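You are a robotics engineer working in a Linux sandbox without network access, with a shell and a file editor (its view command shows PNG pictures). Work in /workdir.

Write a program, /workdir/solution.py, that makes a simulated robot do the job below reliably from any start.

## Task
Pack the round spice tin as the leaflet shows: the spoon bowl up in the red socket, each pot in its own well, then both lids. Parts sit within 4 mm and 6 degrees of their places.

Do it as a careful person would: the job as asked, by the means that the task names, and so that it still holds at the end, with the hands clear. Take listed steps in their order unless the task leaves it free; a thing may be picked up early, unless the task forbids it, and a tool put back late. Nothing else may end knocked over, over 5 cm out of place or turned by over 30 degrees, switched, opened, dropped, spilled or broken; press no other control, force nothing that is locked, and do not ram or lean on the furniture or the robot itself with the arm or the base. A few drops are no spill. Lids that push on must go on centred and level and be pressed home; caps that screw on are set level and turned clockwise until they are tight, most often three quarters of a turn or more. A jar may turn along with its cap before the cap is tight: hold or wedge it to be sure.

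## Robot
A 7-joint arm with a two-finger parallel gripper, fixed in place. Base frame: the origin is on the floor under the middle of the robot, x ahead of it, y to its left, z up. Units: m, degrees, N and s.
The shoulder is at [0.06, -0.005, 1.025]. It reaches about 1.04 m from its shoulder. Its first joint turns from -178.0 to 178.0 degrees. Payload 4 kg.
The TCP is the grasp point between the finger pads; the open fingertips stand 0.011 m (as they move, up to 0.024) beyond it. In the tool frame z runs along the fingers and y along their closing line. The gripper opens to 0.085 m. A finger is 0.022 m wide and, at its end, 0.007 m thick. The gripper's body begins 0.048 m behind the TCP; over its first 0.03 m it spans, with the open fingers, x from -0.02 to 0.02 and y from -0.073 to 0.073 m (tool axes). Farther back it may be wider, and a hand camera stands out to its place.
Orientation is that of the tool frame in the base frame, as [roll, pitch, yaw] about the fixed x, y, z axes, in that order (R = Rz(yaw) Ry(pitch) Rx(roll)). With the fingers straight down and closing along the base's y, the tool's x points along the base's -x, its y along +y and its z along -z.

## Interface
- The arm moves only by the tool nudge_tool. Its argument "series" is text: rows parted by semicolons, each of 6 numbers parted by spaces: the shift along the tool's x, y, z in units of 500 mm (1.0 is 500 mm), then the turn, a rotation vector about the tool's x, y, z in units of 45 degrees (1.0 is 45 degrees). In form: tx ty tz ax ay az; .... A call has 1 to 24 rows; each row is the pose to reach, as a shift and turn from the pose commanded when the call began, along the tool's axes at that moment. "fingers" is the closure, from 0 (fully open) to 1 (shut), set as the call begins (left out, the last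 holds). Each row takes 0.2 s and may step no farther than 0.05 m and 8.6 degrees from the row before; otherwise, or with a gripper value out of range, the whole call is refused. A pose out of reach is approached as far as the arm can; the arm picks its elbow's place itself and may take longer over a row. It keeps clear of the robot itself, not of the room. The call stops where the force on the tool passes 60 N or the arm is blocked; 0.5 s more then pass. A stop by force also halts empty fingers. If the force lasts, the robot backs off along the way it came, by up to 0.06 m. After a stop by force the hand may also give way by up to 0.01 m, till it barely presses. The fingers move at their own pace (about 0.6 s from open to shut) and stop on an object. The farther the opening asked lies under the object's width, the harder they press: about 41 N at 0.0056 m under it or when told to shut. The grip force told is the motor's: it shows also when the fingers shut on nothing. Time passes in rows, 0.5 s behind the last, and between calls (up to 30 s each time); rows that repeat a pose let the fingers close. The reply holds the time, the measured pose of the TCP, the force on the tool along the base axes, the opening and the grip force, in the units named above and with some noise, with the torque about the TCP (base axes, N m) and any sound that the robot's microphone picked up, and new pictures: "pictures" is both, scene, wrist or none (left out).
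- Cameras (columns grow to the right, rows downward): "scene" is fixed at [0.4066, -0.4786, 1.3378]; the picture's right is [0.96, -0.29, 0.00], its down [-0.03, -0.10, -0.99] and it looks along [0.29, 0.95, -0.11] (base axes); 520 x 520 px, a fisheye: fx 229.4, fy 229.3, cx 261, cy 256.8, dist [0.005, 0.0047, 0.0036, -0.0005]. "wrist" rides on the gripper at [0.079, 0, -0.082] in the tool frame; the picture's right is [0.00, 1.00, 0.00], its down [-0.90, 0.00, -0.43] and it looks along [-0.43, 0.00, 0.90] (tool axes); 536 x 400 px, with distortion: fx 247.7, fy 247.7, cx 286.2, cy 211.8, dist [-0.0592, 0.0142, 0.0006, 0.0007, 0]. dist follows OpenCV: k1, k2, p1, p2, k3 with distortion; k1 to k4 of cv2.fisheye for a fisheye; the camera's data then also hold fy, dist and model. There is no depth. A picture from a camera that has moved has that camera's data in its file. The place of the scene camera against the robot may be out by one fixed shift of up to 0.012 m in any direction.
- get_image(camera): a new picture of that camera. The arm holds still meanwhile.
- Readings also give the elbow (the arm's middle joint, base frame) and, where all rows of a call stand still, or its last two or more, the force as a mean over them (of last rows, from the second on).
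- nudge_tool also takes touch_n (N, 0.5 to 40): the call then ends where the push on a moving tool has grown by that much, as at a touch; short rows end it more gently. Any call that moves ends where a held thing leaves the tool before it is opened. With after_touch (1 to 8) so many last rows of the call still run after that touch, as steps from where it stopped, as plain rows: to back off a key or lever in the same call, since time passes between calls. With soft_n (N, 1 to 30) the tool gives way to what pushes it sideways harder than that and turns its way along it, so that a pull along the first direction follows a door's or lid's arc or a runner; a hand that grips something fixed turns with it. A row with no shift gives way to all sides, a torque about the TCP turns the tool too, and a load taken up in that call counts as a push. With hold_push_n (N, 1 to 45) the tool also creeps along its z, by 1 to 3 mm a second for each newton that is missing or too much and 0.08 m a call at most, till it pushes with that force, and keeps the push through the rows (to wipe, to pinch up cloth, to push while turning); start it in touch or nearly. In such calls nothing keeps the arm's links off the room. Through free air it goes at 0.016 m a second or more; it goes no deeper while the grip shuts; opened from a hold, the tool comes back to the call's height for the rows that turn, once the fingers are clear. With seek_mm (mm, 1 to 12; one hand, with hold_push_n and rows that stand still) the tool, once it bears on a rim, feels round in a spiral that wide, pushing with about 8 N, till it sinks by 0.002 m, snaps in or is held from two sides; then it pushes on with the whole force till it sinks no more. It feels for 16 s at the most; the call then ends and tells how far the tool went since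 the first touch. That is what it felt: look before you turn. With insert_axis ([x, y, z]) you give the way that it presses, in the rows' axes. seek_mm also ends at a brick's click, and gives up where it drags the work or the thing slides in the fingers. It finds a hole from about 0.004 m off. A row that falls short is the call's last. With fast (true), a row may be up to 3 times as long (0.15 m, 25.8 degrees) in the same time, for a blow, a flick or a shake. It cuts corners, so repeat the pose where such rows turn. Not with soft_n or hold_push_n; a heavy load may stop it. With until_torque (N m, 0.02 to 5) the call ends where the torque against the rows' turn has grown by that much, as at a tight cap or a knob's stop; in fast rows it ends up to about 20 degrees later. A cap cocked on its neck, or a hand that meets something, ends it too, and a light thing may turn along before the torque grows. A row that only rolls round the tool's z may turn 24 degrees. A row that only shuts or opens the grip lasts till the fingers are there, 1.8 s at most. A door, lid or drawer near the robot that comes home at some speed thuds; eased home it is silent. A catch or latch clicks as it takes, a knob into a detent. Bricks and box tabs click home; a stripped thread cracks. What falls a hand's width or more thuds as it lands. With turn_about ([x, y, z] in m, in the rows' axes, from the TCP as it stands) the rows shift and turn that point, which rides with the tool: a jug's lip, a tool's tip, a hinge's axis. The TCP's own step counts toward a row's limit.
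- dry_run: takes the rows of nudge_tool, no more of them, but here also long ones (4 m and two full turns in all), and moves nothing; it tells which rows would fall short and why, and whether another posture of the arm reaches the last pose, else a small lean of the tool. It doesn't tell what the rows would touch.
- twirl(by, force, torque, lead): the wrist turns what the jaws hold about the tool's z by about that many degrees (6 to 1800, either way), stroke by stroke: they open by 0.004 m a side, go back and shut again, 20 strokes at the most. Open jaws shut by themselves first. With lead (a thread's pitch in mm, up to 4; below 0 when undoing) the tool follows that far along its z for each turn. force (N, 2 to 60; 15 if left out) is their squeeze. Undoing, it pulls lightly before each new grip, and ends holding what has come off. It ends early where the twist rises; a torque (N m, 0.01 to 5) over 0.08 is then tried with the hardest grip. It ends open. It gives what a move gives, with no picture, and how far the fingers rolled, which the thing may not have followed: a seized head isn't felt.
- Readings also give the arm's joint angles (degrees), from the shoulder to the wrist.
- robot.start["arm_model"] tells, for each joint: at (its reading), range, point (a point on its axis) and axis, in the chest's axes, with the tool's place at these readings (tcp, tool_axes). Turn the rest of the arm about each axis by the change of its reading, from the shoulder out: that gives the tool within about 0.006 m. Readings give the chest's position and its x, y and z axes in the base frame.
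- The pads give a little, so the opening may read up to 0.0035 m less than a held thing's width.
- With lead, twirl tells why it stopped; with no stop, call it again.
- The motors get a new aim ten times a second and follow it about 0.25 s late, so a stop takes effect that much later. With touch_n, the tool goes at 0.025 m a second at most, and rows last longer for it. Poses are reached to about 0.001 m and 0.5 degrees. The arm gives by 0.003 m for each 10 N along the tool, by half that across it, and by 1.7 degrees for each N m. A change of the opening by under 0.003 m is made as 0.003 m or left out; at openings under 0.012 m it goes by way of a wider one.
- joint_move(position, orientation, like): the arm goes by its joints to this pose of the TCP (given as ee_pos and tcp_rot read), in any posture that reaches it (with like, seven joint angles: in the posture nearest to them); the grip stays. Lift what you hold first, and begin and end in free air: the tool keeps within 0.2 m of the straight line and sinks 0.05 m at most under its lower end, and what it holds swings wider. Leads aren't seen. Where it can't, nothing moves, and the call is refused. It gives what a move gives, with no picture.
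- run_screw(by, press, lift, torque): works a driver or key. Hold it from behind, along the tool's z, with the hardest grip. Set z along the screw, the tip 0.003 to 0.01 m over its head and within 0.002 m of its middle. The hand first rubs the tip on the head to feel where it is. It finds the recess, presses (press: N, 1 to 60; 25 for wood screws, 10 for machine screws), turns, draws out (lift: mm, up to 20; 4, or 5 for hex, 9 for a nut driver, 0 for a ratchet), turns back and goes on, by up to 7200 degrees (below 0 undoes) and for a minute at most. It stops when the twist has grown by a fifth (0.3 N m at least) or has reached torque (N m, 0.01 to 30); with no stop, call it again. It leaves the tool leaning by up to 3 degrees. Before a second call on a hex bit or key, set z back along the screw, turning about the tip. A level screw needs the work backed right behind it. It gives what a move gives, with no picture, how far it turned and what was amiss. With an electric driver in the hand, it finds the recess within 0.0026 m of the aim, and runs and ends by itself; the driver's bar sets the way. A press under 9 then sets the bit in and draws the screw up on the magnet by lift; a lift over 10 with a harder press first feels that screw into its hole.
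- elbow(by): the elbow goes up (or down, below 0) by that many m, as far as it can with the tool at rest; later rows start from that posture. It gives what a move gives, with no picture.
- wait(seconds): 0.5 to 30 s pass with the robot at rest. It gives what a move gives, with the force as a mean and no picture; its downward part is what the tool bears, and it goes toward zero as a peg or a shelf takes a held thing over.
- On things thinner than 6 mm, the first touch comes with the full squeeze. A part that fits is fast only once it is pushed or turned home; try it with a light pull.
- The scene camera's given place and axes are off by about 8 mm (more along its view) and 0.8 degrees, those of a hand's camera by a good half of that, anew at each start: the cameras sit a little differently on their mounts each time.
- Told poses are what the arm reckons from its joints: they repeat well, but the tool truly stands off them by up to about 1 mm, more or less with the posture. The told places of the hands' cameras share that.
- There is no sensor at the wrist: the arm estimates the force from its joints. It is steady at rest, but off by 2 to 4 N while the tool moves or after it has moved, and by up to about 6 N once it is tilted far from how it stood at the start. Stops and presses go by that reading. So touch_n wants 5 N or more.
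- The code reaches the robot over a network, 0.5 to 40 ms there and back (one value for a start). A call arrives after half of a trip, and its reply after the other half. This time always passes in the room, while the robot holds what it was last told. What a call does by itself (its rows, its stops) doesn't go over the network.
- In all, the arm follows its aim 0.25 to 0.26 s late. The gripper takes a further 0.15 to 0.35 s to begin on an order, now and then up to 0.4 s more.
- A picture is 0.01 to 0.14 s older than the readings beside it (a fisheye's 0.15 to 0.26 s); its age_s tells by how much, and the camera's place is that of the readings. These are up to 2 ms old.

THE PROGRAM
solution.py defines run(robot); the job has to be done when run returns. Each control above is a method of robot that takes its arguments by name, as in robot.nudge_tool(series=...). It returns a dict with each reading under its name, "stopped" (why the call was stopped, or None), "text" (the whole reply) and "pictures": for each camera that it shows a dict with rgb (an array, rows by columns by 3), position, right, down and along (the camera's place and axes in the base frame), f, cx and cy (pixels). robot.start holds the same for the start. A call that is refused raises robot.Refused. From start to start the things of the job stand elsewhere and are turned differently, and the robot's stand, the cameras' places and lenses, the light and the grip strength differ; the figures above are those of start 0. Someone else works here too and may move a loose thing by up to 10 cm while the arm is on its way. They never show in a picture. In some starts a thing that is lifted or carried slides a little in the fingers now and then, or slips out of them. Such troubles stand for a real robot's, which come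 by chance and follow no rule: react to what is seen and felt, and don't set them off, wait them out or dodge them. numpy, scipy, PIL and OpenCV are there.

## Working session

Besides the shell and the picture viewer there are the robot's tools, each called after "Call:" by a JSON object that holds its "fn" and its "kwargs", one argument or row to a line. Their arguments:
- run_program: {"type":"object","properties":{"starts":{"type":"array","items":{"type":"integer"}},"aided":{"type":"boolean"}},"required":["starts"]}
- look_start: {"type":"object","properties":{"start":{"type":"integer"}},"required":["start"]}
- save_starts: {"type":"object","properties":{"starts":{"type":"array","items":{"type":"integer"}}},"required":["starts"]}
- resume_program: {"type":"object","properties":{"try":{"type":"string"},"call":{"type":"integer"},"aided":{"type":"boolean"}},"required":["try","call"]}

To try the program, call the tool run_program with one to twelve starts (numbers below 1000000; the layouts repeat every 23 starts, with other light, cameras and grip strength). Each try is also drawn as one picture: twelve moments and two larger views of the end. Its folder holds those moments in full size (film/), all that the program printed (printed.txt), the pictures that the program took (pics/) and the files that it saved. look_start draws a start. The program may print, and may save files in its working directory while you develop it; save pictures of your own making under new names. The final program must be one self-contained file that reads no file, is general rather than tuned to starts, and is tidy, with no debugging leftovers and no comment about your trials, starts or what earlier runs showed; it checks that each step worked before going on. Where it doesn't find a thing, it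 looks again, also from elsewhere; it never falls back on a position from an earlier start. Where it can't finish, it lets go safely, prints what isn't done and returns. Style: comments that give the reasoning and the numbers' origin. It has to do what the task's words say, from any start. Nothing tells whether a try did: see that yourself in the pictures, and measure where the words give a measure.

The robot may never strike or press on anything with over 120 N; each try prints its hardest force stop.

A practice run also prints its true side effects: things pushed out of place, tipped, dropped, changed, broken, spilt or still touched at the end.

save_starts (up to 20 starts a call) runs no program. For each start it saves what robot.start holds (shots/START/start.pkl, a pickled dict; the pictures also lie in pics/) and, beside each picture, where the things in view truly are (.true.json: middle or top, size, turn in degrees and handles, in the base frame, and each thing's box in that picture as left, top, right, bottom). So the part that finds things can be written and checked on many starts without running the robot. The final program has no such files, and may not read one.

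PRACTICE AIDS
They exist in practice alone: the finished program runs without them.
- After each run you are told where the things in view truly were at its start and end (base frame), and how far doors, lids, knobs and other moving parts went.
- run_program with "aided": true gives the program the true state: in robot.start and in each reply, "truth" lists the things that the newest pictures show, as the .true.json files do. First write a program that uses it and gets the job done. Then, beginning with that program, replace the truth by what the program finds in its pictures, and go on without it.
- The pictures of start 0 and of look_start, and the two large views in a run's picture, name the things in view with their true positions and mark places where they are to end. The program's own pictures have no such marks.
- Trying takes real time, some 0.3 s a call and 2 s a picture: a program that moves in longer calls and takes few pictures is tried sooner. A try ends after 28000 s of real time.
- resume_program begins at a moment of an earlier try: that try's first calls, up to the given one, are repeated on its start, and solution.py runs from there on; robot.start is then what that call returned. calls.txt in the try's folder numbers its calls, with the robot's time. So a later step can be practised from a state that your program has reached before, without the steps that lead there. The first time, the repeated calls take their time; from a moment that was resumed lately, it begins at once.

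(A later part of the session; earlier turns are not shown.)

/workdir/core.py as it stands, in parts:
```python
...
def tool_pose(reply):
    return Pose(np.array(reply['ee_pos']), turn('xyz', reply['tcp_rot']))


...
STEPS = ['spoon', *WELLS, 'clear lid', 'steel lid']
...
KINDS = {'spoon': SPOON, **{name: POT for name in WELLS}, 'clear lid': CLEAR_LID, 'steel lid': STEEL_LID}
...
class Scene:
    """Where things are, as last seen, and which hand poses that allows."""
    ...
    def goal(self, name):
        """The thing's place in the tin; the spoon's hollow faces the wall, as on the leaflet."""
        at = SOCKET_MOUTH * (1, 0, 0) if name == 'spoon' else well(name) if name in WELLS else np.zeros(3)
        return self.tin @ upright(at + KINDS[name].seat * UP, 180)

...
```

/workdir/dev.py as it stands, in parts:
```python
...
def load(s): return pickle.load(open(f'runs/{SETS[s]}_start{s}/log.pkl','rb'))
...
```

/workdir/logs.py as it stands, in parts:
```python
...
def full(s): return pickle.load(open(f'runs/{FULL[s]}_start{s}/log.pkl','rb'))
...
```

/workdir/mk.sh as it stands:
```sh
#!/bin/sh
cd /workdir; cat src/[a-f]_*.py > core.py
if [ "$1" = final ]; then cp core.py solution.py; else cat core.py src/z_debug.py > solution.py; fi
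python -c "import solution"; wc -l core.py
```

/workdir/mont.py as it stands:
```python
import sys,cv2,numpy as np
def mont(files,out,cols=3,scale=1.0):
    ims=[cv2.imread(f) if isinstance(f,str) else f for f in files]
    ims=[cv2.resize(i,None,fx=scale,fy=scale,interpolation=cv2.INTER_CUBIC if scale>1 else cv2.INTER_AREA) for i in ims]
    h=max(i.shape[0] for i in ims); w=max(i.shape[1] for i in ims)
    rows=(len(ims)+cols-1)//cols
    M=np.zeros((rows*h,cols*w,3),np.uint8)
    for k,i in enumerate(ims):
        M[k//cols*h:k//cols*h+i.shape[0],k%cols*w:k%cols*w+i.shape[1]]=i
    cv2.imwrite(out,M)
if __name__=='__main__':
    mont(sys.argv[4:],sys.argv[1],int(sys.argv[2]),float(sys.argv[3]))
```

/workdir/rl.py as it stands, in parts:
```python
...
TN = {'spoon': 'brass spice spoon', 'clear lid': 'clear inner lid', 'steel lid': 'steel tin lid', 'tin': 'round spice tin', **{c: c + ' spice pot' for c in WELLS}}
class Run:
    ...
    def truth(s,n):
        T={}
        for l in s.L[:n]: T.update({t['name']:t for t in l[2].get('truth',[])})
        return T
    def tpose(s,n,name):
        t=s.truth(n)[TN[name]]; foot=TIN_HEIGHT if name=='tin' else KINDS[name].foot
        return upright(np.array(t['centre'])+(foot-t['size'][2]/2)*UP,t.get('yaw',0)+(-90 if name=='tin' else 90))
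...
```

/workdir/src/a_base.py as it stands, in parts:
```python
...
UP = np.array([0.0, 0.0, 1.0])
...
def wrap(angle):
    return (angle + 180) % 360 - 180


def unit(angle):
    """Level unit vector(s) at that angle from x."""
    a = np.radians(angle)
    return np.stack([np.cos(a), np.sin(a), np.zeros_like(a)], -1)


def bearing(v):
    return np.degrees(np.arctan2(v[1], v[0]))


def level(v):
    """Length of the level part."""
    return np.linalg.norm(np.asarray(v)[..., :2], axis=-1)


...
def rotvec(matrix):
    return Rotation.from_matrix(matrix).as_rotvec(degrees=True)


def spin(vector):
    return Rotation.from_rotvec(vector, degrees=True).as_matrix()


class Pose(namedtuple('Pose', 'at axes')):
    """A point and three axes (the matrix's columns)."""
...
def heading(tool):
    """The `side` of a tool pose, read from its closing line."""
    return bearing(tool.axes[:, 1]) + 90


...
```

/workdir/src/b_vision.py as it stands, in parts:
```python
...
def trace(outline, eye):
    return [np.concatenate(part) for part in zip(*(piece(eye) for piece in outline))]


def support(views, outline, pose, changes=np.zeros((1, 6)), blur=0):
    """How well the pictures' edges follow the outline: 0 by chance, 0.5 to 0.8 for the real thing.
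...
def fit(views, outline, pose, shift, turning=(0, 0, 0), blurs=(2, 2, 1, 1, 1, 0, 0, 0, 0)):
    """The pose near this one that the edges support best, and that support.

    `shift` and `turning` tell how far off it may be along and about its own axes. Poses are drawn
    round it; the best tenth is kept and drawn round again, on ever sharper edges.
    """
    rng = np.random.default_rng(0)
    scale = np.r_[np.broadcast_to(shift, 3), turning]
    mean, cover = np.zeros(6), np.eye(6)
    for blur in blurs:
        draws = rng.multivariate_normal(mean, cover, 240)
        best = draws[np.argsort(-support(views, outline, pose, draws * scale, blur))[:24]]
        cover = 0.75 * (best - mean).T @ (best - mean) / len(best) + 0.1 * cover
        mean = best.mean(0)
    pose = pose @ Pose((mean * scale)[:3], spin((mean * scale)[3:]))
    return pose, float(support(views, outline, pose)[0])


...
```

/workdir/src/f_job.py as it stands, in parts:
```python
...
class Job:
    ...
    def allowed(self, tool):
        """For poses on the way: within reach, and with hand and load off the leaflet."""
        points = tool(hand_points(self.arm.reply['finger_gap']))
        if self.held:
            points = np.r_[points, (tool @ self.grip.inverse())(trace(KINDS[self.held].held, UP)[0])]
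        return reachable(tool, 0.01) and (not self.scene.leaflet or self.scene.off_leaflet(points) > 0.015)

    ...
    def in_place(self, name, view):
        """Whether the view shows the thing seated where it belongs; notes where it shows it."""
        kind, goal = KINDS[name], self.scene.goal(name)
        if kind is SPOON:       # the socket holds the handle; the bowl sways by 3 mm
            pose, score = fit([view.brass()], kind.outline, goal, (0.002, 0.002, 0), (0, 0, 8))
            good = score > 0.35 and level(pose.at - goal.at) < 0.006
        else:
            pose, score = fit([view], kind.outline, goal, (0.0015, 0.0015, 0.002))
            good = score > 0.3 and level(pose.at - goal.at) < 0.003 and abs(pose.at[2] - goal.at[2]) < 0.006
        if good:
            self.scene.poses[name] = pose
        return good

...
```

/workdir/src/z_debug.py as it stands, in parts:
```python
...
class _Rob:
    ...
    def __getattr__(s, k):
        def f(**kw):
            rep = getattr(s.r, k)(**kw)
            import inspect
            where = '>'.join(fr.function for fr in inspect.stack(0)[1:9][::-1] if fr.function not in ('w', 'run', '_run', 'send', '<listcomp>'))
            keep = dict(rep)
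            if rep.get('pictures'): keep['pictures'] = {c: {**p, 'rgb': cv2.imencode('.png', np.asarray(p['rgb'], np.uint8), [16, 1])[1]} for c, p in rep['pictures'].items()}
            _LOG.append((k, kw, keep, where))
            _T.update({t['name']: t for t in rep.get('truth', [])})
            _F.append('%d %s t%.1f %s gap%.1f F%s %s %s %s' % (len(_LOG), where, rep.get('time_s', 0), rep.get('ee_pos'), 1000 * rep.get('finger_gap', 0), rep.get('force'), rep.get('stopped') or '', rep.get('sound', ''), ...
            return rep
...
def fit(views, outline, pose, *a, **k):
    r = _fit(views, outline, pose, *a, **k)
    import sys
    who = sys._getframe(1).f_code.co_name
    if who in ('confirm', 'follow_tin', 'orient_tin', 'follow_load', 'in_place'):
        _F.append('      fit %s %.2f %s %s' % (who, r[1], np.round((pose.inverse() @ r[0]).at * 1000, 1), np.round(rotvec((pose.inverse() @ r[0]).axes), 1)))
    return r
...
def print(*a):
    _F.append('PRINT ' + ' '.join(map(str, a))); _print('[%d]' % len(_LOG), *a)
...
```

View /workdir/v/a.png

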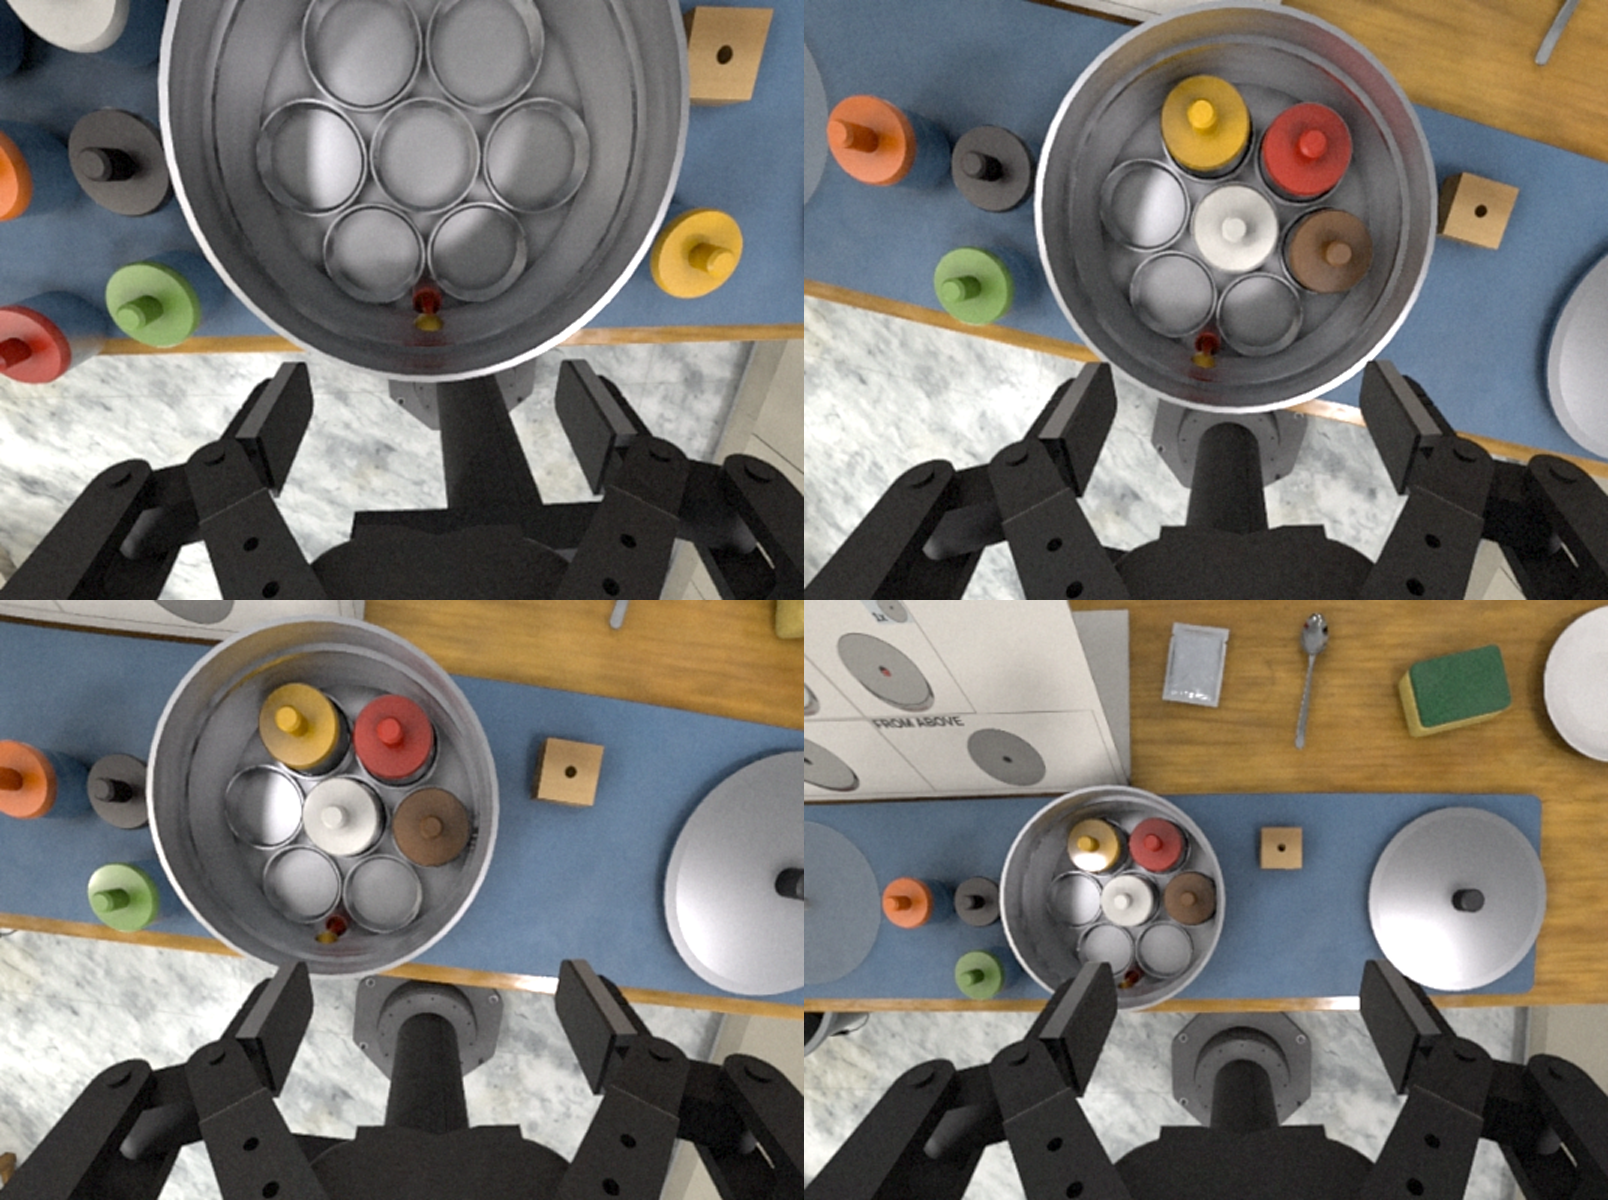

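```bash
cd /workdir && python - <<'E'
def sub(p,a,b,n=1):
    s=open(p).read(); assert a in s,(p,a); open(p,'w').write(s.replace(a,b))
sub('src/b_vision.py','''        draws = rng.multivariate_normal(mean, cover, 240)
        best = draws[np.argsort(-support(views, outline, pose, draws * scale, blur))[:24]]
''','''        draws = rng.multivariate_normal(mean, cover, 240) * (scale > 0)
        # Straying costs a little, or a chance edge would settle what one picture hardly shows.
        scores = support(views, outline, pose, draws * scale, blur) - 0.004 * (draws ** 2).sum(1)
        best = draws[np.argsort(-scores)[:24]]
''')
sub('src/f_job.py',"fit([view], kind.outline, goal, (0.0015, 0.0015, 0.002))","fit([view], kind.outline, goal, (0.0015, 0.0015, 0))")
sub('src/f_job.py'," and abs(pose.at[2] - goal.at[2]) < 0.006","")
sub('src/f_job.py',"trace(KINDS[self.held].held, UP)[0]","trace(KINDS[self.held].held, UP + unit(0))[0]")
sub('src/z_debug.py',"if fr.function not in ('w', 'run', '_run', 'send', '<listcomp>'))","if fr.function not in ('w', 'run', '_run', 'send', '<listcomp>', '<module>', '_run_code', '_run_module_as_main', 'travel', 'look_from', 'pack'))")
E
cat > ed.py <<'E'
def sub(p,a,b):
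    p='/workdir/src/'+p; s=open(p).read(); assert a in s,(p,a); open(p,'w').write(s.replace(a,b))
def between(p,a,b,new):
    p='/workdir/src/'+p; s=open(p).read(); i=s.index(a); j=s.index(b,i) if b else len(s); open(p,'w').write(s[:i]+new+s[j:])
E
./mk.sh
```

```text
1064 core.py
```

Call:
{"fn": "run_program", "kwargs": {
  "starts": [0,2,7],
  "aided": true
}}

```text
start 0: the program ran to its end; ended at 392 s after 187 calls; force stops 0; side effects: none; picture: runs/013_start0/film.png
truly, at the start (base frame, m): round spice tin middle [0.568, 0.124, 0.832], turned -90.0 degrees; white spice pot middle [0.642, 0.279, 0.816], turned -90.0 degrees; yellow spice pot middle [0.518, -0.028, 0.816], turned -90.0 degrees; red spice pot middle [0.47, 0.366, 0.816], turned 100.0 degrees; green spice pot middle [0.494, 0.279, 0.816], turned -90.0 degrees; brown spice pot middle [0.638, 0.356, 0.816], turned -90.0 degrees; black spice pot middle [0.568, 0.274, 0.816], turned -90.0 degrees; orange spice pot middle [0.568, 0.351, 0.816], turned -90.0 degrees; brass spice spoon middle [0.618, -0.029, 0.822], turned -90.0 degrees; clear inner lid middle [0.568, 0.504, 0.798], turned -90.0 degrees; steel tin lid middle [0.564, -0.218, 0.807], turned -119.0 degrees; long blue board middle [0.568, 0.144, 0.784], turned -90.0 degrees; spoon rest middle [0.618, -0.028, 0.8], turned -90.0 degrees; spice leaflet middle [0.78, 0.34, 0.913], turned -90.0 degrees
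truly, at the end (base frame, m): round spice tin middle [0.568, 0.124, 0.832], turned -90.0 degrees; steel tin lid middle [0.568, 0.124, 0.885], turned -81.0 degrees; long blue board middle [0.568, 0.144, 0.784], turned -90.0 degrees; spoon rest middle [0.618, -0.028, 0.8], turned -90.0 degrees; foil sachet middle [0.809, 0.06, 0.784], turned -99.0 degrees; spice leaflet middle [0.78, 0.34, 0.913], turned -90.0 degrees; tear strip middle [0.849, 0.053, 0.784], turned -99.0 degrees; teaspoon middle [0.795, -0.06, 0.787], turned -8.0 degrees; sponge middle [0.78, -0.21, 0.796]
truly, parts that move: kettle lid turns from 0 (shut) to 82 (open) degrees: -0 at the start, -0 to -0 on the way, -0 at the end; dial turns from 0 (shut) to 355 (open) degrees: 0 at the start, 0 to 0 on the way, 0 at the end
[46] yellow: it was not where it had been seen
[67] white: it was not where it had been seen
[72] white: it was not where it had been seen
[187] The tin is packed and closed.

start 2: the program ran to its end; ended at 363 s after 171 calls; force stops 0; side effects: none; picture: runs/013_start2/film.png
truly, at the start (base frame, m): round spice tin middle [0.53, 0.195, 0.832], turned 86.0 degrees; white spice pot middle [0.642, 0.329, 0.816], turned -90.0 degrees; yellow spice pot middle [0.518, 0.022, 0.816], turned -90.0 degrees; red spice pot middle [0.498, 0.406, 0.816], turned -90.0 degrees; green spice pot middle [0.494, 0.329, 0.816], turned -90.0 degrees; brown spice pot middle [0.638, 0.406, 0.816], turned -90.0 degrees; black spice pot middle [0.568, 0.324, 0.816], turned -90.0 degrees; orange spice pot middle [0.568, 0.401, 0.816], turned -90.0 degrees; brass spice spoon middle [0.618, 0.021, 0.822], turned -90.0 degrees; clear inner lid middle [0.568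, 0.554, 0.798], turned -90.0 degrees; steel tin lid middle [0.525, -0.15, 0.807], turned -157.0 degrees; long blue board middle [0.568, 0.194, 0.784], turned -90.0 degrees
truly, at the end (base frame, m): round spice tin middle [0.53, 0.195, 0.832], turned 86.0 degrees; steel tin lid middle [0.531, 0.195, 0.885], turned -113.0 degrees; long blue board middle [0.568, 0.194, 0.784], turned -90.0 degrees; spoon rest middle [0.618, 0.022, 0.8], turned -90.0 degrees; foil sachet middle [0.809, 0.11, 0.784], turned -99.0 degrees; spice leaflet middle [0.78, 0.39, 0.913], turned -90.0 degrees; teaspoon middle [0.795, -0.01, 0.787], turned -8.0 degrees
truly, parts that move: dial turns from 0 (shut) to 355 (open) degrees: 0 at the start, 0 to 0 on the way, 0 at the end; kettle lid turns from 0 (shut) to 82 (open) degrees: -0 at the start, -0 to -0 on the way, -0 at the end
[171] The tin is packed and closed.

start 7: the program ran to its end; ended at 368 s after 178 calls; force stops 0; side effects: none; picture: runs/013_start7/film.png
truly, at the start (base frame, m): round spice tin middle [0.668, 0.124, 0.832], turned -90.0 degrees; white spice pot middle [0.742, 0.279, 0.816], turned -90.0 degrees; yellow spice pot middle [0.568, -0.063, 0.816], turned -139.0 degrees; red spice pot middle [0.598, 0.356, 0.816], turned -90.0 degrees; green spice pot middle [0.594, 0.279, 0.816], turned -90.0 degrees; brown spice pot middle [0.738, 0.356, 0.816], turned -90.0 degrees; black spice pot middle [0.668, 0.274, 0.816], turned -90.0 degrees; orange spice pot middle [0.668, 0.351, 0.816], turned -90.0 degrees; brass spice spoon middle [0.718, -0.029, 0.822], turned -90.0 degrees; clear inner lid middle [0.668, 0.504, 0.798], turned -90.0 degrees; steel tin lid middle [0.642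, -0.231, 0.807], turned -22.0 degrees
truly, at the end (base frame, m): round spice tin middle [0.668, 0.124, 0.832], turned -90.0 degrees; steel tin lid middle [0.67, 0.124, 0.885], turned 14.0 degrees; long blue board middle [0.668, 0.144, 0.784], turned -90.0 degrees; spoon rest middle [0.718, -0.028, 0.8], turned -90.0 degrees; foil sachet middle [0.909, 0.059, 0.784], turned -99.0 degrees; spice leaflet middle [0.88, 0.34, 0.913], turned -90.0 degrees; teaspoon middle [0.895, -0.06, 0.787], turned -8.0 degrees; sponge middle [0.88, -0.21, 0.796]
truly, parts that move: kettle lid turns from 0 (shut) to 82 (open) degrees: -0 at the start, -0 to -0 on the way, -0 at the end; dial turns from 0 (shut) to 355 (open) degrees: 0 at the start, 0 to 0 on the way, 0 at the end
[19] spoon: there is no room or reach for the hand
[178] The tin is packed and closed.
```

```bash
cd /workdir && cat > sm.py <<'E'
import sys,re
from rl import *
for d in sorted(sum([glob.glob('/workdir/runs/%s*'%a) for a in sys.argv[1:]],[])):
    name=d.split('/')[-1]; R=Run(name+''); R.dir=d; R.start,R.L=pickle.load(open(d+'/log.pkl','rb'))
    N=len(R.L); out=name+' '
    if any('truth' in l[2] for l in R.L):
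        for n in STEPS:
            last=max([i for i,l in enumerate(R.L) if any(t['name']==TN[n] for t in l[2].get('truth',[]))],default=None)
            if last is None: out+=' %s ?'%n[:3]; continue
            T=R.truth(last+1); t=T[TN[n]]; sc=Scene(); sc.tin=R.tpose(last+1,'tin'); g=sc.goal(n); p=R.tpose(last+1,n)
            out+=' %s %.1f/%.0f/%d'%(n[:3],1000*level(p.at-g.at),1000*(p.at-g.at)[2],t['tilt'])+('y%.0f'%wrap(bearing(p.axes[:,0])-bearing(g.axes[:,0])) if n=='spoon' else '')
    print(out)
    txt=open(d+'/full.txt').read(); o='    '
    for k in ('confirm','follow_tin','orient_tin','follow_load','in_place'):
        v=sorted(float(x) for x in re.findall(r'fit %s (\S+)'%k,txt)); o+=' %s %s'%(k,v[:3])
    print(o)
E
python sm.py 013; grep -B8 PRINT runs/013_start0/full.txt | cut -c1-150 | head -50;  grep -B8 PRINT runs/013_start7/full.txt | cut -c1-150 | head -12; tail -42 runs/013_start7/full.txt | cut -c1-150
```

```text
013_start0  spo 1.0/0/0y-1 red 0.5/-0/0 yel 0.5/-0/0 whi 0.0/-0/0 bro 1.0/-0/0 gre 1.0/-0/0 ora 0.5/-0/0 bla 1.5/-0/0 cle 1.4/-0/0 ste 0.0/0/0
     confirm [0.27, 0.28, 0.39] follow_tin [0.61, 0.64, 0.69] orient_tin [0.22, 0.42, 0.46] follow_load [0.4, 0.41, 0.41] in_place [0.35, 0.37, 0.45]
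013_start2  spo 0.5/0/0y-5 red 1.0/-0/0 yel 0.9/-0/0 whi 1.0/-0/0 bro 0.9/-0/0 gre 0.3/-0/0 ora 0.9/-0/0 bla 1.2/-0/0 cle 1.0/-0/0 ste 1.0/0/0
     confirm [0.4, 0.54, 0.66] follow_tin [0.68, 0.69, 0.69] orient_tin [0.21, 0.46, 0.47] follow_load [0.35, 0.37, 0.39] in_place [0.36, 0.36, 0.54]
013_start7  spo 1.4/0/5y2 red 0.5/-0/0 yel 1.0/-0/0 whi 0.0/-0/0 bro 0.0/-0/0 gre 0.0/-0/0 ora 0.5/-0/0 bla 0.5/-0/0 cle 1.4/-0/0 ste 2.0/0/0
     confirm [0.38, 0.4, 0.61] follow_tin [0.64, 0.65, 0.67] orient_tin [0.27, 0.43, 0.44] follow_load [0.36, 0.36, 0.39] in_place [0.38, 0.38, 0.45]
   in_place red True [-1.   1.1  0.2] tilt 0/0
44 pick>locate>look_down>move t109.3 [0.4612, -0.0246, 0.9684] gap85.1 F[-0.5, 1.1, -0.8]   PIC
   find yellow True [-1.2  0.8 -0.3] tilt 0/0
   plan_grasp yellow lean 0 twist 0 gap 0.037
45 pick>move t111.6 [0.5172, -0.0267, 0.9604] gap36.6 F[-1.0, 0.9, -0.7]   
46 pick>move t113.3 [0.5167, -0.0277, 0.8832] gap36.6 F[-0.3, 0.9, 0.6]   PIC
      fit confirm 0.39 [-0.  -0.1  1. ] [0. 0. 0.]
   confirm yellow False [11.8 52.8 -0.3] tilt 0/0
PRINT yellow: it was not where it had been seen
--
   in_place yellow True [-1.1 -0.3  0.1] tilt 0/0
65 pick>locate>look_down>move t148.2 [0.5071, 0.0952, 0.9637] gap85.1 F[-2.7, 1.4, -0.7]   PIC
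   find white True [ -73.6 -158.     1.7] tilt 0/0
   plan_grasp white lean 0 twist 0 gap 0.037
66 pick>move t150.1 [0.5682, 0.1205, 0.9609] gap36.3 F[-2.2, 0.0, 0.6]   
67 pick>move t151.8 [0.5682, 0.1214, 0.8852] gap36.3 F[-0.9, 0.1, -1.0]   PIC
      fit confirm 0.27 [ 0.3 -0.2  0.5] [0. 0. 0.]
   confirm white False [ -73.6 -158.     1.7] tilt 0/0
PRINT white: it was not where it had been seen
--
69 recover>lift>move t154.5 [0.5685, 0.1208, 0.9209] gap36.3 F[0.1, 0.0, -1.8]   
70 pick>locate>look_down>move t155.9 [0.5141, 0.1079, 0.9702] gap85.1 F[-1.6, 0.8, -1.5]   PIC
   find white True [ -72.5 -156.3    4.4] tilt 0/0
   plan_grasp white lean 0 twist 0 gap 0.037
71 pick>move t158.2 [0.5697, 0.1227, 0.9609] gap36.3 F[-1.0, 0.8, 0.4]   
72 pick>move t159.8 [0.5694, 0.1224, 0.8874] gap36.3 F[-1.2, 0.7, 0.4]   PIC
      fit confirm 0.28 [0.1 0.2 0.3] [0. 0. 0.]
   confirm white False [ -72.5 -156.3    4.4] tilt 0/0
PRINT white: it was not where it had been seen
--
182 place>press>feel t383.5 [0.5631, 0.123, 0.909] gap23.7 F[-13.0, -1.8, 34.2]   
183 place>let_go>fingers t386.7 [0.5629, 0.1228, 0.9092] gap33.3 F[-2.2, 0.9, -0.1]   
184 place>let_go>lift>move t387.6 [0.5629, 0.1229, 0.9084] gap33.3 F[-5.3, -1.1, 13.9]   
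185 place>let_go>lift>move t388.7 [0.562, 0.1231, 0.9133] gap33.3 F[-0.8, 0.7, -0.9]   
186 place>let_go>lift>move t389.6 [0.5633, 0.123, 0.9235] gap33.3 F[-1.0, -0.1, -1.0]   
187 check>look_down>move t391.5 [0.5133, 0.11, 0.9469] gap85.1 F[-1.9, 0.1, -1.2]   PIC
      fit in_place 0.72 [0.5 0.3 0. ] [0. 0. 0.]
   in_place steel lid True [-0.3  0.5 -0.5] tilt 0/0
PRINT The tin is packed and closed.
14 pick>move t46.5 [0.721, -0.0271, 0.965] gap37.7 F[0.2, -0.1, 0.3]   
15 pick>move t48.0 [0.7202, -0.0278, 0.8918] gap37.7 F[0.6, 0.7, -0.1]   PIC
      fit confirm 0.40 [-0.8 -1.8  0. ] [0.  0.  1.9]
   confirm spoon True [-1.  -0.7  0.3] tilt 0/2
16 pick>move t49.0 [0.7201, -0.03, 0.884] gap37.7 F[0.4, 0.6, 1.3]   
17 pick>feel t51.1 [0.7192, -0.0298, 0.8612] gap37.7 F[-0.1, 1.2, 1.0]   
18 pick>grip>fingers t53.2 [0.7192, -0.0298, 0.8613] gap15.9 F[-0.1, 1.3, 1.3]   
19 pick>lift>move t55.1 [0.7197, -0.0295, 0.965] gap15.9 F[-0.7, 0.1, -0.1]   
PRINT spoon: there is no room or reach for the hand
--
173 place>press>feel t360.6 [0.6645, 0.1224, 0.9093] gap24.1 F[-8.8, -0.3, 28.5]   
174 place>let_go>fingers t363.5 [0.6645, 0.1225, 0.9094] gap33.3 F[0.8, 0.7, 0.8]   
   follow_tin True [-0.   0.3  0.1] tilt 0/0
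154 place>move t325.7 [0.6645, 0.1235, 0.9279] gap15.9 F[0.2, -0.1, -0.8]   
155 place>feel t327.4 [0.6649, 0.123, 0.9123] gap15.9 F[0.9, 1.3, 0.3]   
156 place>move t328.4 [0.664, 0.1238, 0.9112] gap15.9 F[0.5, 0.6, -0.2]   
157 place>feel t331.4 [0.6649, 0.1236, 0.8841] gap15.9 F[0.5, 0.7, 1.7] stopped in row 12: the force on the tool changed by as much as was asked; the 
158 place>let_go>fingers t333.7 [0.665, 0.1236, 0.8841] gap24.8 F[0.8, 0.8, 1.7]   
159 place>let_go>lift>move t334.9 [0.6643, 0.1239, 0.9239] gap24.8 F[0.9, 0.8, 0.4]   
160 check>locate_tin>look_down>move t336.2 [0.6134, 0.1119, 0.947] gap85.1 F[-1.4, -0.1, 1.0]   PIC
      fit orient_tin 0.27 [-0.2  0.2 -0.1] [ 0.   0.  -0.3]
   orient_tin True [-0.  -0.1  0. ] tilt 0/0 yaw -90.7/-90.0
      fit in_place 0.80 [0.7 0.9 0. ] [0. 0. 0.]
   in_place clear lid True [-0.4 -0.2  0.5] tilt 0/0
161 pick>locate>look_down>move t339.0 [0.59, -0.2104, 0.9413] gap85.1 F[0.1, 0.6, 0.1]   PIC
   find steel lid True [-0.3  0.1  0.4] tilt 0/0
   plan_grasp steel lid lean 25 twist 0 gap 0.046
162 pick>move t340.8 [0.637, -0.2285, 0.9418] gap45.9 F[0.3, 0.2, 1.0]   
163 pick>move t342.5 [0.6372, -0.2296, 0.8632] gap45.9 F[0.5, -0.3, 1.0]   PIC
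      fit confirm 0.78 [-0.1 -0.2  0.3] [0. 0. 0.]
   confirm steel lid True [-0.4 -0.1  0.6] tilt 0/0
164 pick>move t343.5 [0.6368, -0.2298, 0.8563] gap45.9 F[0.5, 0.9, 0.0]   
165 pick>feel t345.6 [0.6367, -0.2286, 0.8336] gap45.9 F[0.1, -0.1, 2.1]   
166 pick>grip>fingers t347.7 [0.6366, -0.2285, 0.8336] gap24.1 F[0.0, 0.7, 2.1]   
167 pick>lift>move t349.6 [0.6369, -0.2293, 0.941] gap24.1 F[0.5, 0.0, -1.4]   
168 place>line_up>move t352.4 [0.6047, 0.1078, 0.9418] gap24.1 F[0.2, 0.0, -0.2]   PIC
      fit follow_load 0.68 [ 0.1 -0.   0. ] [0. 0. 0.]
      fit follow_load 0.71 [ 0.2 -0.1 -0.2] [ 0.1  0.2 -0. ]
   follow_load steel lid True [0.2 0.1 0.8] tilt 0/0
      fit follow_tin 0.78 [0.1 0.2 0. ] [0. 0. 0.]
   follow_tin True [-0.2 -0.3  0. ] tilt 0/0
169 place>move t353.6 [0.6621, 0.1218, 0.94] gap24.1 F[0.2, 1.6, -0.9]   
170 place>feel t355.2 [0.662, 0.1229, 0.926] gap24.1 F[0.7, 1.0, -0.9]   
171 place>move t356.1 [0.6624, 0.1225, 0.9245] gap24.1 F[0.4, 0.6, -0.8]   
172 place>feel t358.3 [0.6638, 0.1225, 0.9114] gap24.1 F[-0.2, 0.4, 0.4] stopped in row 7: the force on the tool changed by as much as was asked; the 
173 place>press>feel t360.6 [0.6645, 0.1224, 0.9093] gap24.1 F[-8.8, -0.3, 28.5]   
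174 place>let_go>fingers t363.5 [0.6645, 0.1225, 0.9094] gap33.3 F[0.8, 0.7, 0.8]   
175 place>let_go>lift>move t364.4 [0.6645, 0.1222, 0.9087] gap33.3 F[1.2, 0.8, 8.1]   
176 place>let_go>lift>move t365.4 [0.6629, 0.1222, 0.915] gap33.3 F[0.2, 0.1, 0.1]   
177 place>let_go>lift>move t366.3 [0.6643, 0.1222, 0.9235] gap32.9 F[0.9, 1.2, -0.7]   
178 check>look_down>move t367.6 [0.6135, 0.113, 0.9472] gap85.1 F[1.4, -0.2, 0.8]   PIC
      fit in_place 0.71 [ 1.7 -0.   0. ] [0. 0. 0.]
   in_place steel lid True [-0.4 -0.4  0. ] tilt 0/0
PRINT The tin is packed and closed.
```

View /workdir/runs/013_start7/film.png

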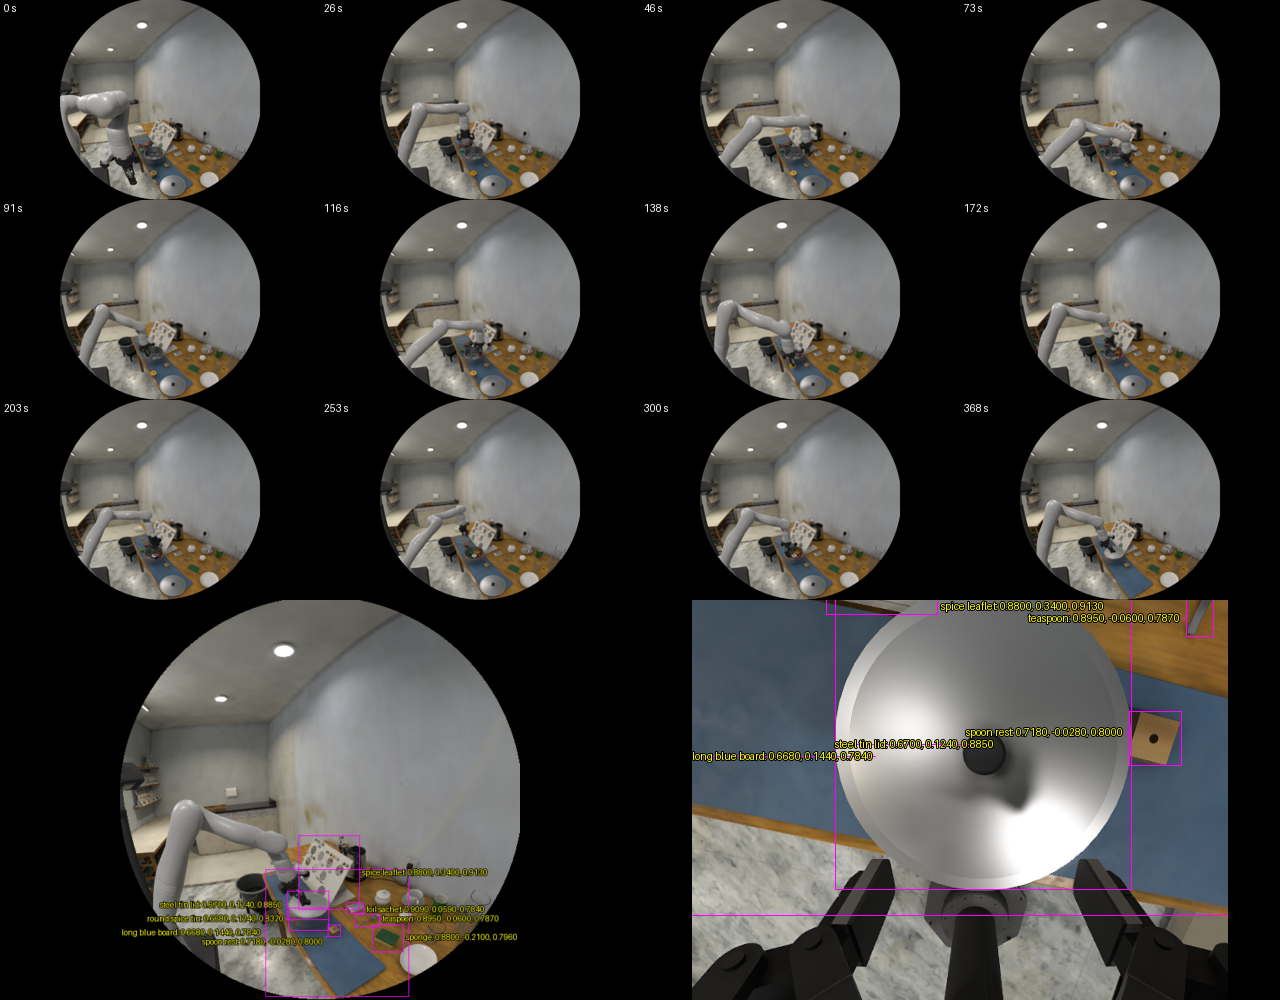

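```bash
cd /workdir && python - <<'E'
from rl import *
for nm in ('013_start2','013_start7','013_start0'):
    R=Run(nm); print(nm)
    for i,l in enumerate(R.L[:45]):
        t=[t for t in l[2].get('truth',[]) if t['name']==TN['spoon']]
        if t and i>12 and l[2].get('pictures'): print(i+1,l[3],l[2]['ee_pos'],'head %.1f'%heading(tool_pose(l[2])),l[2]['finger_gap'],t[0]['centre'],t[0].get('yaw'),t[0]['tilt'])
R=Run('013_start7')
for n in (172,173,174,175): print(R.L[n-1][1],R.L[n-1][2]['text'][:900],'\n')
print(t)
E
```

```text
013_start2
15 pick>move [0.6207, 0.0229, 0.8925] head 0.5 0.0384 [0.618, 0.021, 0.822] -90.0 2
20 place>line_up>move [0.6048, 0.191, 0.9654] head 176.5 0.0155 [0.606, 0.189, 0.926] 84.0 6
23 place>move [0.6048, 0.19, 0.9008] head 176.6 0.0155 [0.607, 0.191, 0.861] 84.0 2
28 check>move [0.6044, 0.1885, 0.9244] head 176.8 0.0853 [0.608, 0.191, 0.822] 81.0 1
29 pick>locate>look_down>move [0.458, 0.3698, 0.9692] head 43.2 0.0853 [0.608, 0.191, 0.822] 81.0 1
31 pick>move [0.498, 0.4069, 0.8822] head 43.3 0.0369 [0.608, 0.191, 0.822] 81.0 1
36 place>line_up>move [0.4798, 0.2292, 0.9623] head -29.6 0.0149 [0.608, 0.19, 0.822] 81.0 1
43 check>locate_tin>look_down>move [0.4788, 0.173, 0.9484] head 22.9 0.0853 [0.608, 0.19, 0.822] 81.0 0
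44 pick>locate>look_down>move [0.4626, 0.0195, 0.9696] head 3.4 0.0853 [0.608, 0.19, 0.822] 81.0 0
013_start7
15 pick>move [0.7202, -0.0278, 0.8918] head -0.4 0.0377 [0.718, -0.029, 0.822] -90.0 2
24 pick>locate>look_down>move [0.6615, -0.0279, 0.9821] head -2.3 0.0851 [0.718, -0.03, 0.822] -90.0 2
26 pick>move [0.7208, -0.0278, 0.892] head -0.0 0.0381 [0.718, -0.03, 0.822] -90.0 2
31 place>line_up>move [0.5923, 0.1231, 0.9644] head -0.2 0.0159 [0.591, 0.124, 0.925] -90.0 3
34 place>move [0.5931, 0.1251, 0.8999] head -0.2 0.0159 [0.591, 0.124, 0.861] -90.0 1
39 check>move [0.5941, 0.1254, 0.9228] head -0.2 0.0851 [0.591, 0.123, 0.822] -88.0 5
40 pick>locate>look_down>move [0.551, 0.3266, 0.9675] head 34.0 0.0851 [0.591, 0.123, 0.822] -88.0 5
013_start0
15 pick>move [0.6197, -0.0271, 0.8909] head -0.2 0.0385 [0.618, -0.029, 0.822] -90.0 2
20 place>line_up>move [0.4924, 0.1241, 0.9635] head 0.3 0.0159 [0.49, 0.125, 0.925] -90.0 1
23 place>move [0.4926, 0.1242, 0.8981] head 0.3 0.0159 [0.491, 0.124, 0.859] -90.0 1
28 check>move [0.4931, 0.1244, 0.9217] head 0.8 0.0851 [0.489, 0.124, 0.822] -91.0 0
29 pick>locate>look_down>move [0.4282, 0.3294, 0.9673] head 42.3 0.0851 [0.489, 0.124, 0.822] -91.0 0
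43 check>locate_tin>look_down>move [0.5129, 0.1102, 0.9468] head 14.1 0.0851 [0.489, 0.124, 0.822] -91.0 0
44 pick>locate>look_down>move [0.4612, -0.0246, 0.9684] head -3.0 0.0851 [0.489, 0.124, 0.822] -91.0 0
{'series': '-0.00237 0.00002 0.00503 -0.00061 0.00032 0.00062;-0.00475 0.00004 0.01007 -0.00121 0.00063 0.00124;-0.00712 0.00006 0.01510 -0.00182 0.00095 0.00186;-0.00950 0.00008 0.02013 -0.00243 0.00126 0.00248;-0.01187 0.00010 0.02517 -0.00303 0.00158 0.00310;-0.01425 0.00012 0.03020 -0.00364 0.00190 0.00372;-0.01662 0.00014 0.03524 -0.00425 0.00221 0.00434', 'touch_n': 7} time_s: 358.3
ee_pos: [0.6638, 0.1225, 0.9114]
tcp_rot: [179.9, -25.4, 15.0]
force: [-0.2, 0.4, 0.4]
ft_torque: [-0.35, 0.03, -0.05]
finger_gap: 0.0241
finger_force: 41.4
joint angles: [7.2, 33.3, -5.0, 93.0, 2.2, 28.4, 2.6]
elbow: [0.2898, 0.0229, 1.3769]
joints allow a turn about the tool's z of: [230.0, -220.0]
chest position: [-0.0, -0.0, 1.0248]
chest axes: [[1.0, 0.0, 0.0], [0.0, 1.0, 0.0], [0.0, 0.0, 1.0]]
stopped in row 7: the force on the tool changed by as much as was asked; the commanded pose now lies on the row's line, as far along as the tool got 

{'series': '-0.00238 -0.00001 0.00502 -0.00000 0.00000 0.00000;-0.00477 -0.00002 0.01004 -0.00000 0.00000 0.00000;-0.00715 -0.00003 0.01506 -0.00000 0.00000 0.00000;-0.00953 -0.00004 0.02007 -0.00000 0.00000 0.00000;-0.01191 -0.00004 0.02509 -0.00000 0.00000 0.00000;-0.01430 -0.00005 0.03011 -0.00000 0.00000 0.00000;-0.01668 -0.00006 0.03513 -0.00000 0.00000 0.00000;-0.01906 -0.00007 0.04015 -0.00000 0.00000 0.00000;-0.02145 -0.00008 0.04517 0.00000 0.00000 0.00000', 'touch_n': 40} time_s: 360.6
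ee_pos: [0.6645, 0.1224, 0.9093]
tcp_rot: [179.6, -26.5, 15.3]
force: [-8.8, -0.3, 28.5]
ft_torque: [-0.13, 0.07, 0.06]
finger_gap: 0.0241
finger_force: 40.5
joint angles: [7.2, 33.4, -4.9, 94.2, 2.4, 26.1, 2.6]
elbow: [0.2902, 0.0237, 1.3761]
joints allow a turn about the tool's z of: [230.0, -220.0]
chest position: [-0.0008, -0.0001, 1.0249]
chest axes: [[1.0, 0.0, 0.0009], [0.0, 1.0, 0.0002], [-0.0009, -0.0002, 1.0]] 

{'series': '0.00000 0.00000 0.00000 0.00000 0.00000 0.00000;0.00000 0.00000 0.00000 0.00000 0.00000 0.00000;0.00000 0.00000 0.00000 0.00000 0.00000 0.00000;0.00000 0.00000 0.00000 0.00000 0.00000 0.00000;0.00000 0.00000 0.00000 0.00000 0.00000 0.00000', 'fingers': 0.6152941176470588} time_s: 363.5
ee_pos: [0.6645, 0.1225, 0.9094]
tcp_rot: [179.7, -26.5, 15.2]
force: [0.8, 0.7, 0.8]
mean force: [0.83, 0.73, 0.78]
ft_torque: [-0.1, 0.21, -0.08]
finger_gap: 0.0333
finger_force: 0.2
joint angles: [7.1, 33.3, -5.0, 94.3, 2.3, 26.1, 2.6]
elbow: [0.2889, 0.023, 1.377]
joints allow a turn about the tool's z of: [230.0, -220.0]
chest position: [-0.0, 0.0, 1.0248]
chest axes: [[1.0, 0.0, 0.0], [0.0, 1.0, 0.0], [0.0, 0.0, 1.0]] 

{'series': '0.01247 0.00013 -0.02500 0.00000 0.00000 0.00000;0.01247 0.00013 -0.02500 0.00000 0.00000 0.00000', 'pictures': 'none'} time_s: 364.4
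ee_pos: [0.6645, 0.1222, 0.9087]
tcp_rot: [179.9, -25.7, 15.2]
force: [1.2, 0.8, 8.1]
ft_torque: [-0.07, 0.31, -0.03]
finger_gap: 0.0333
finger_force: 1.1
joint angles: [6.9, 33.6, -5.2, 93.3, 2.2, 27.6, 2.8]
elbow: [0.2921, 0.023, 1.3748]
joints allow a turn about the tool's z of: [230.0, -220.0]
chest position: [-0.0002, 0.0, 1.0248]
chest axes: [[1.0, 0.0, 0.0002], [0.0, 1.0, 0.0], [-0.0002, 0.0, 1.0]] 

[{'name': 'brass spice spoon', 'centre': [0.489, 0.124, 0.822], 'size': [0.016, 0.005, 0.058], 'yaw': -91.0, 'tilt': 0, 'foot_top_z': [0.793, 0.851]}]
```

```bash
cd /workdir && python - <<'E'
from rl import *
for nm in ('013_start2','013_start7','013_start0'):
    R=Run(nm); E=[]; C=None; D=[]
    for i in range(1,len(R.L)):
        k,kw,r,w=R.L[i]; p=tool_pose(R.L[i-1][2]); q=tool_pose(r)
        row=np.array(kw['series'].split(';')[-1].split(),float); st=Pose(row[:3]*.5,spin(row[3:]*45))
        if r['stopped'] or 'press' in w or 'reach' in r['text']: E.append([np.nan]*6); C=None; continue
        g=p@st; E.append(np.r_[(q.at-g.at)*1000,rotvec(q.axes@g.axes.T)])
        C=(C or p)@st; D.append(np.r_[(q.at-C.at)*1000,i])
    E=np.array(E)[:-6]; ok=~np.isnan(E[:,0]); E0=np.nan_to_num(E)
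    print(nm,'sd',np.nanstd(E,0),'ac',(E0[1:]*E0[:-1]).sum(0)/(E0**2).sum(0),'max',np.nanmax(abs(E),0))
print(np.array(D)[10:36].T)
E
```

```text
013_start2 sd [0.47 0.42 0.68 0.15 0.13 0.15] ac [-0.12 -0.28 -0.14 -0.22 -0.34 -0.33] max [1.7  1.2  4.7  0.48 0.43 0.5 ]
013_start7 sd [0.38 0.41 0.73 0.14 0.15 0.15] ac [-0.17 -0.38 -0.14 -0.23 -0.27 -0.25] max [1.9  1.3  4.74 0.42 0.45 0.46]
013_start0 sd [0.46 0.36 0.49 0.16 0.15 0.15] ac [-0.38 -0.43 -0.31 -0.32 -0.3  -0.33] max [1.28 1.07 1.58 0.51 0.4  0.5 ]
[[-0.35 -0.17 -0.33 -0.64 -0.7  -0.44 -0.04  0.01 -0.49  0.11 -0.72 -0.52  0.09 -0.63 -0.63 -0.15 -0.05 -0.45  0.43 -0.42 -0.45 -0.55 -0.55 -0.38 -0.66 -0.41]
 [ 0.06 -0.69 -0.7  -0.64 -0.78 -0.53 -0.63 -0.41 -0.36 -0.32 -0.52 -0.52 -1.11 -0.81 -0.71 -0.53 -0.53 -0.5  -0.07 -0.1  -0.96 -0.66 -0.66  0.3  -0.83 -0.05]
 [-0.58 -0.07 -1.02 -0.78 -0.72 -0.28 -0.28 -0.08 -1.21 -0.8  -1.28 -1.08 -0.38 -1.18 -0.98 -0.82 -0.62 -1.27 -2.   -1.63 -1.8  -2.08 -2.18 -1.03 -0.33 -0.58]
 [11.   12.   13.   14.   15.   16.   17.   18.   19.   20.   21.   22.   23.   24.   25.   26.   27.   28.   29.   30.   31.   32.   33.   34.   35.   36.  ]]
```

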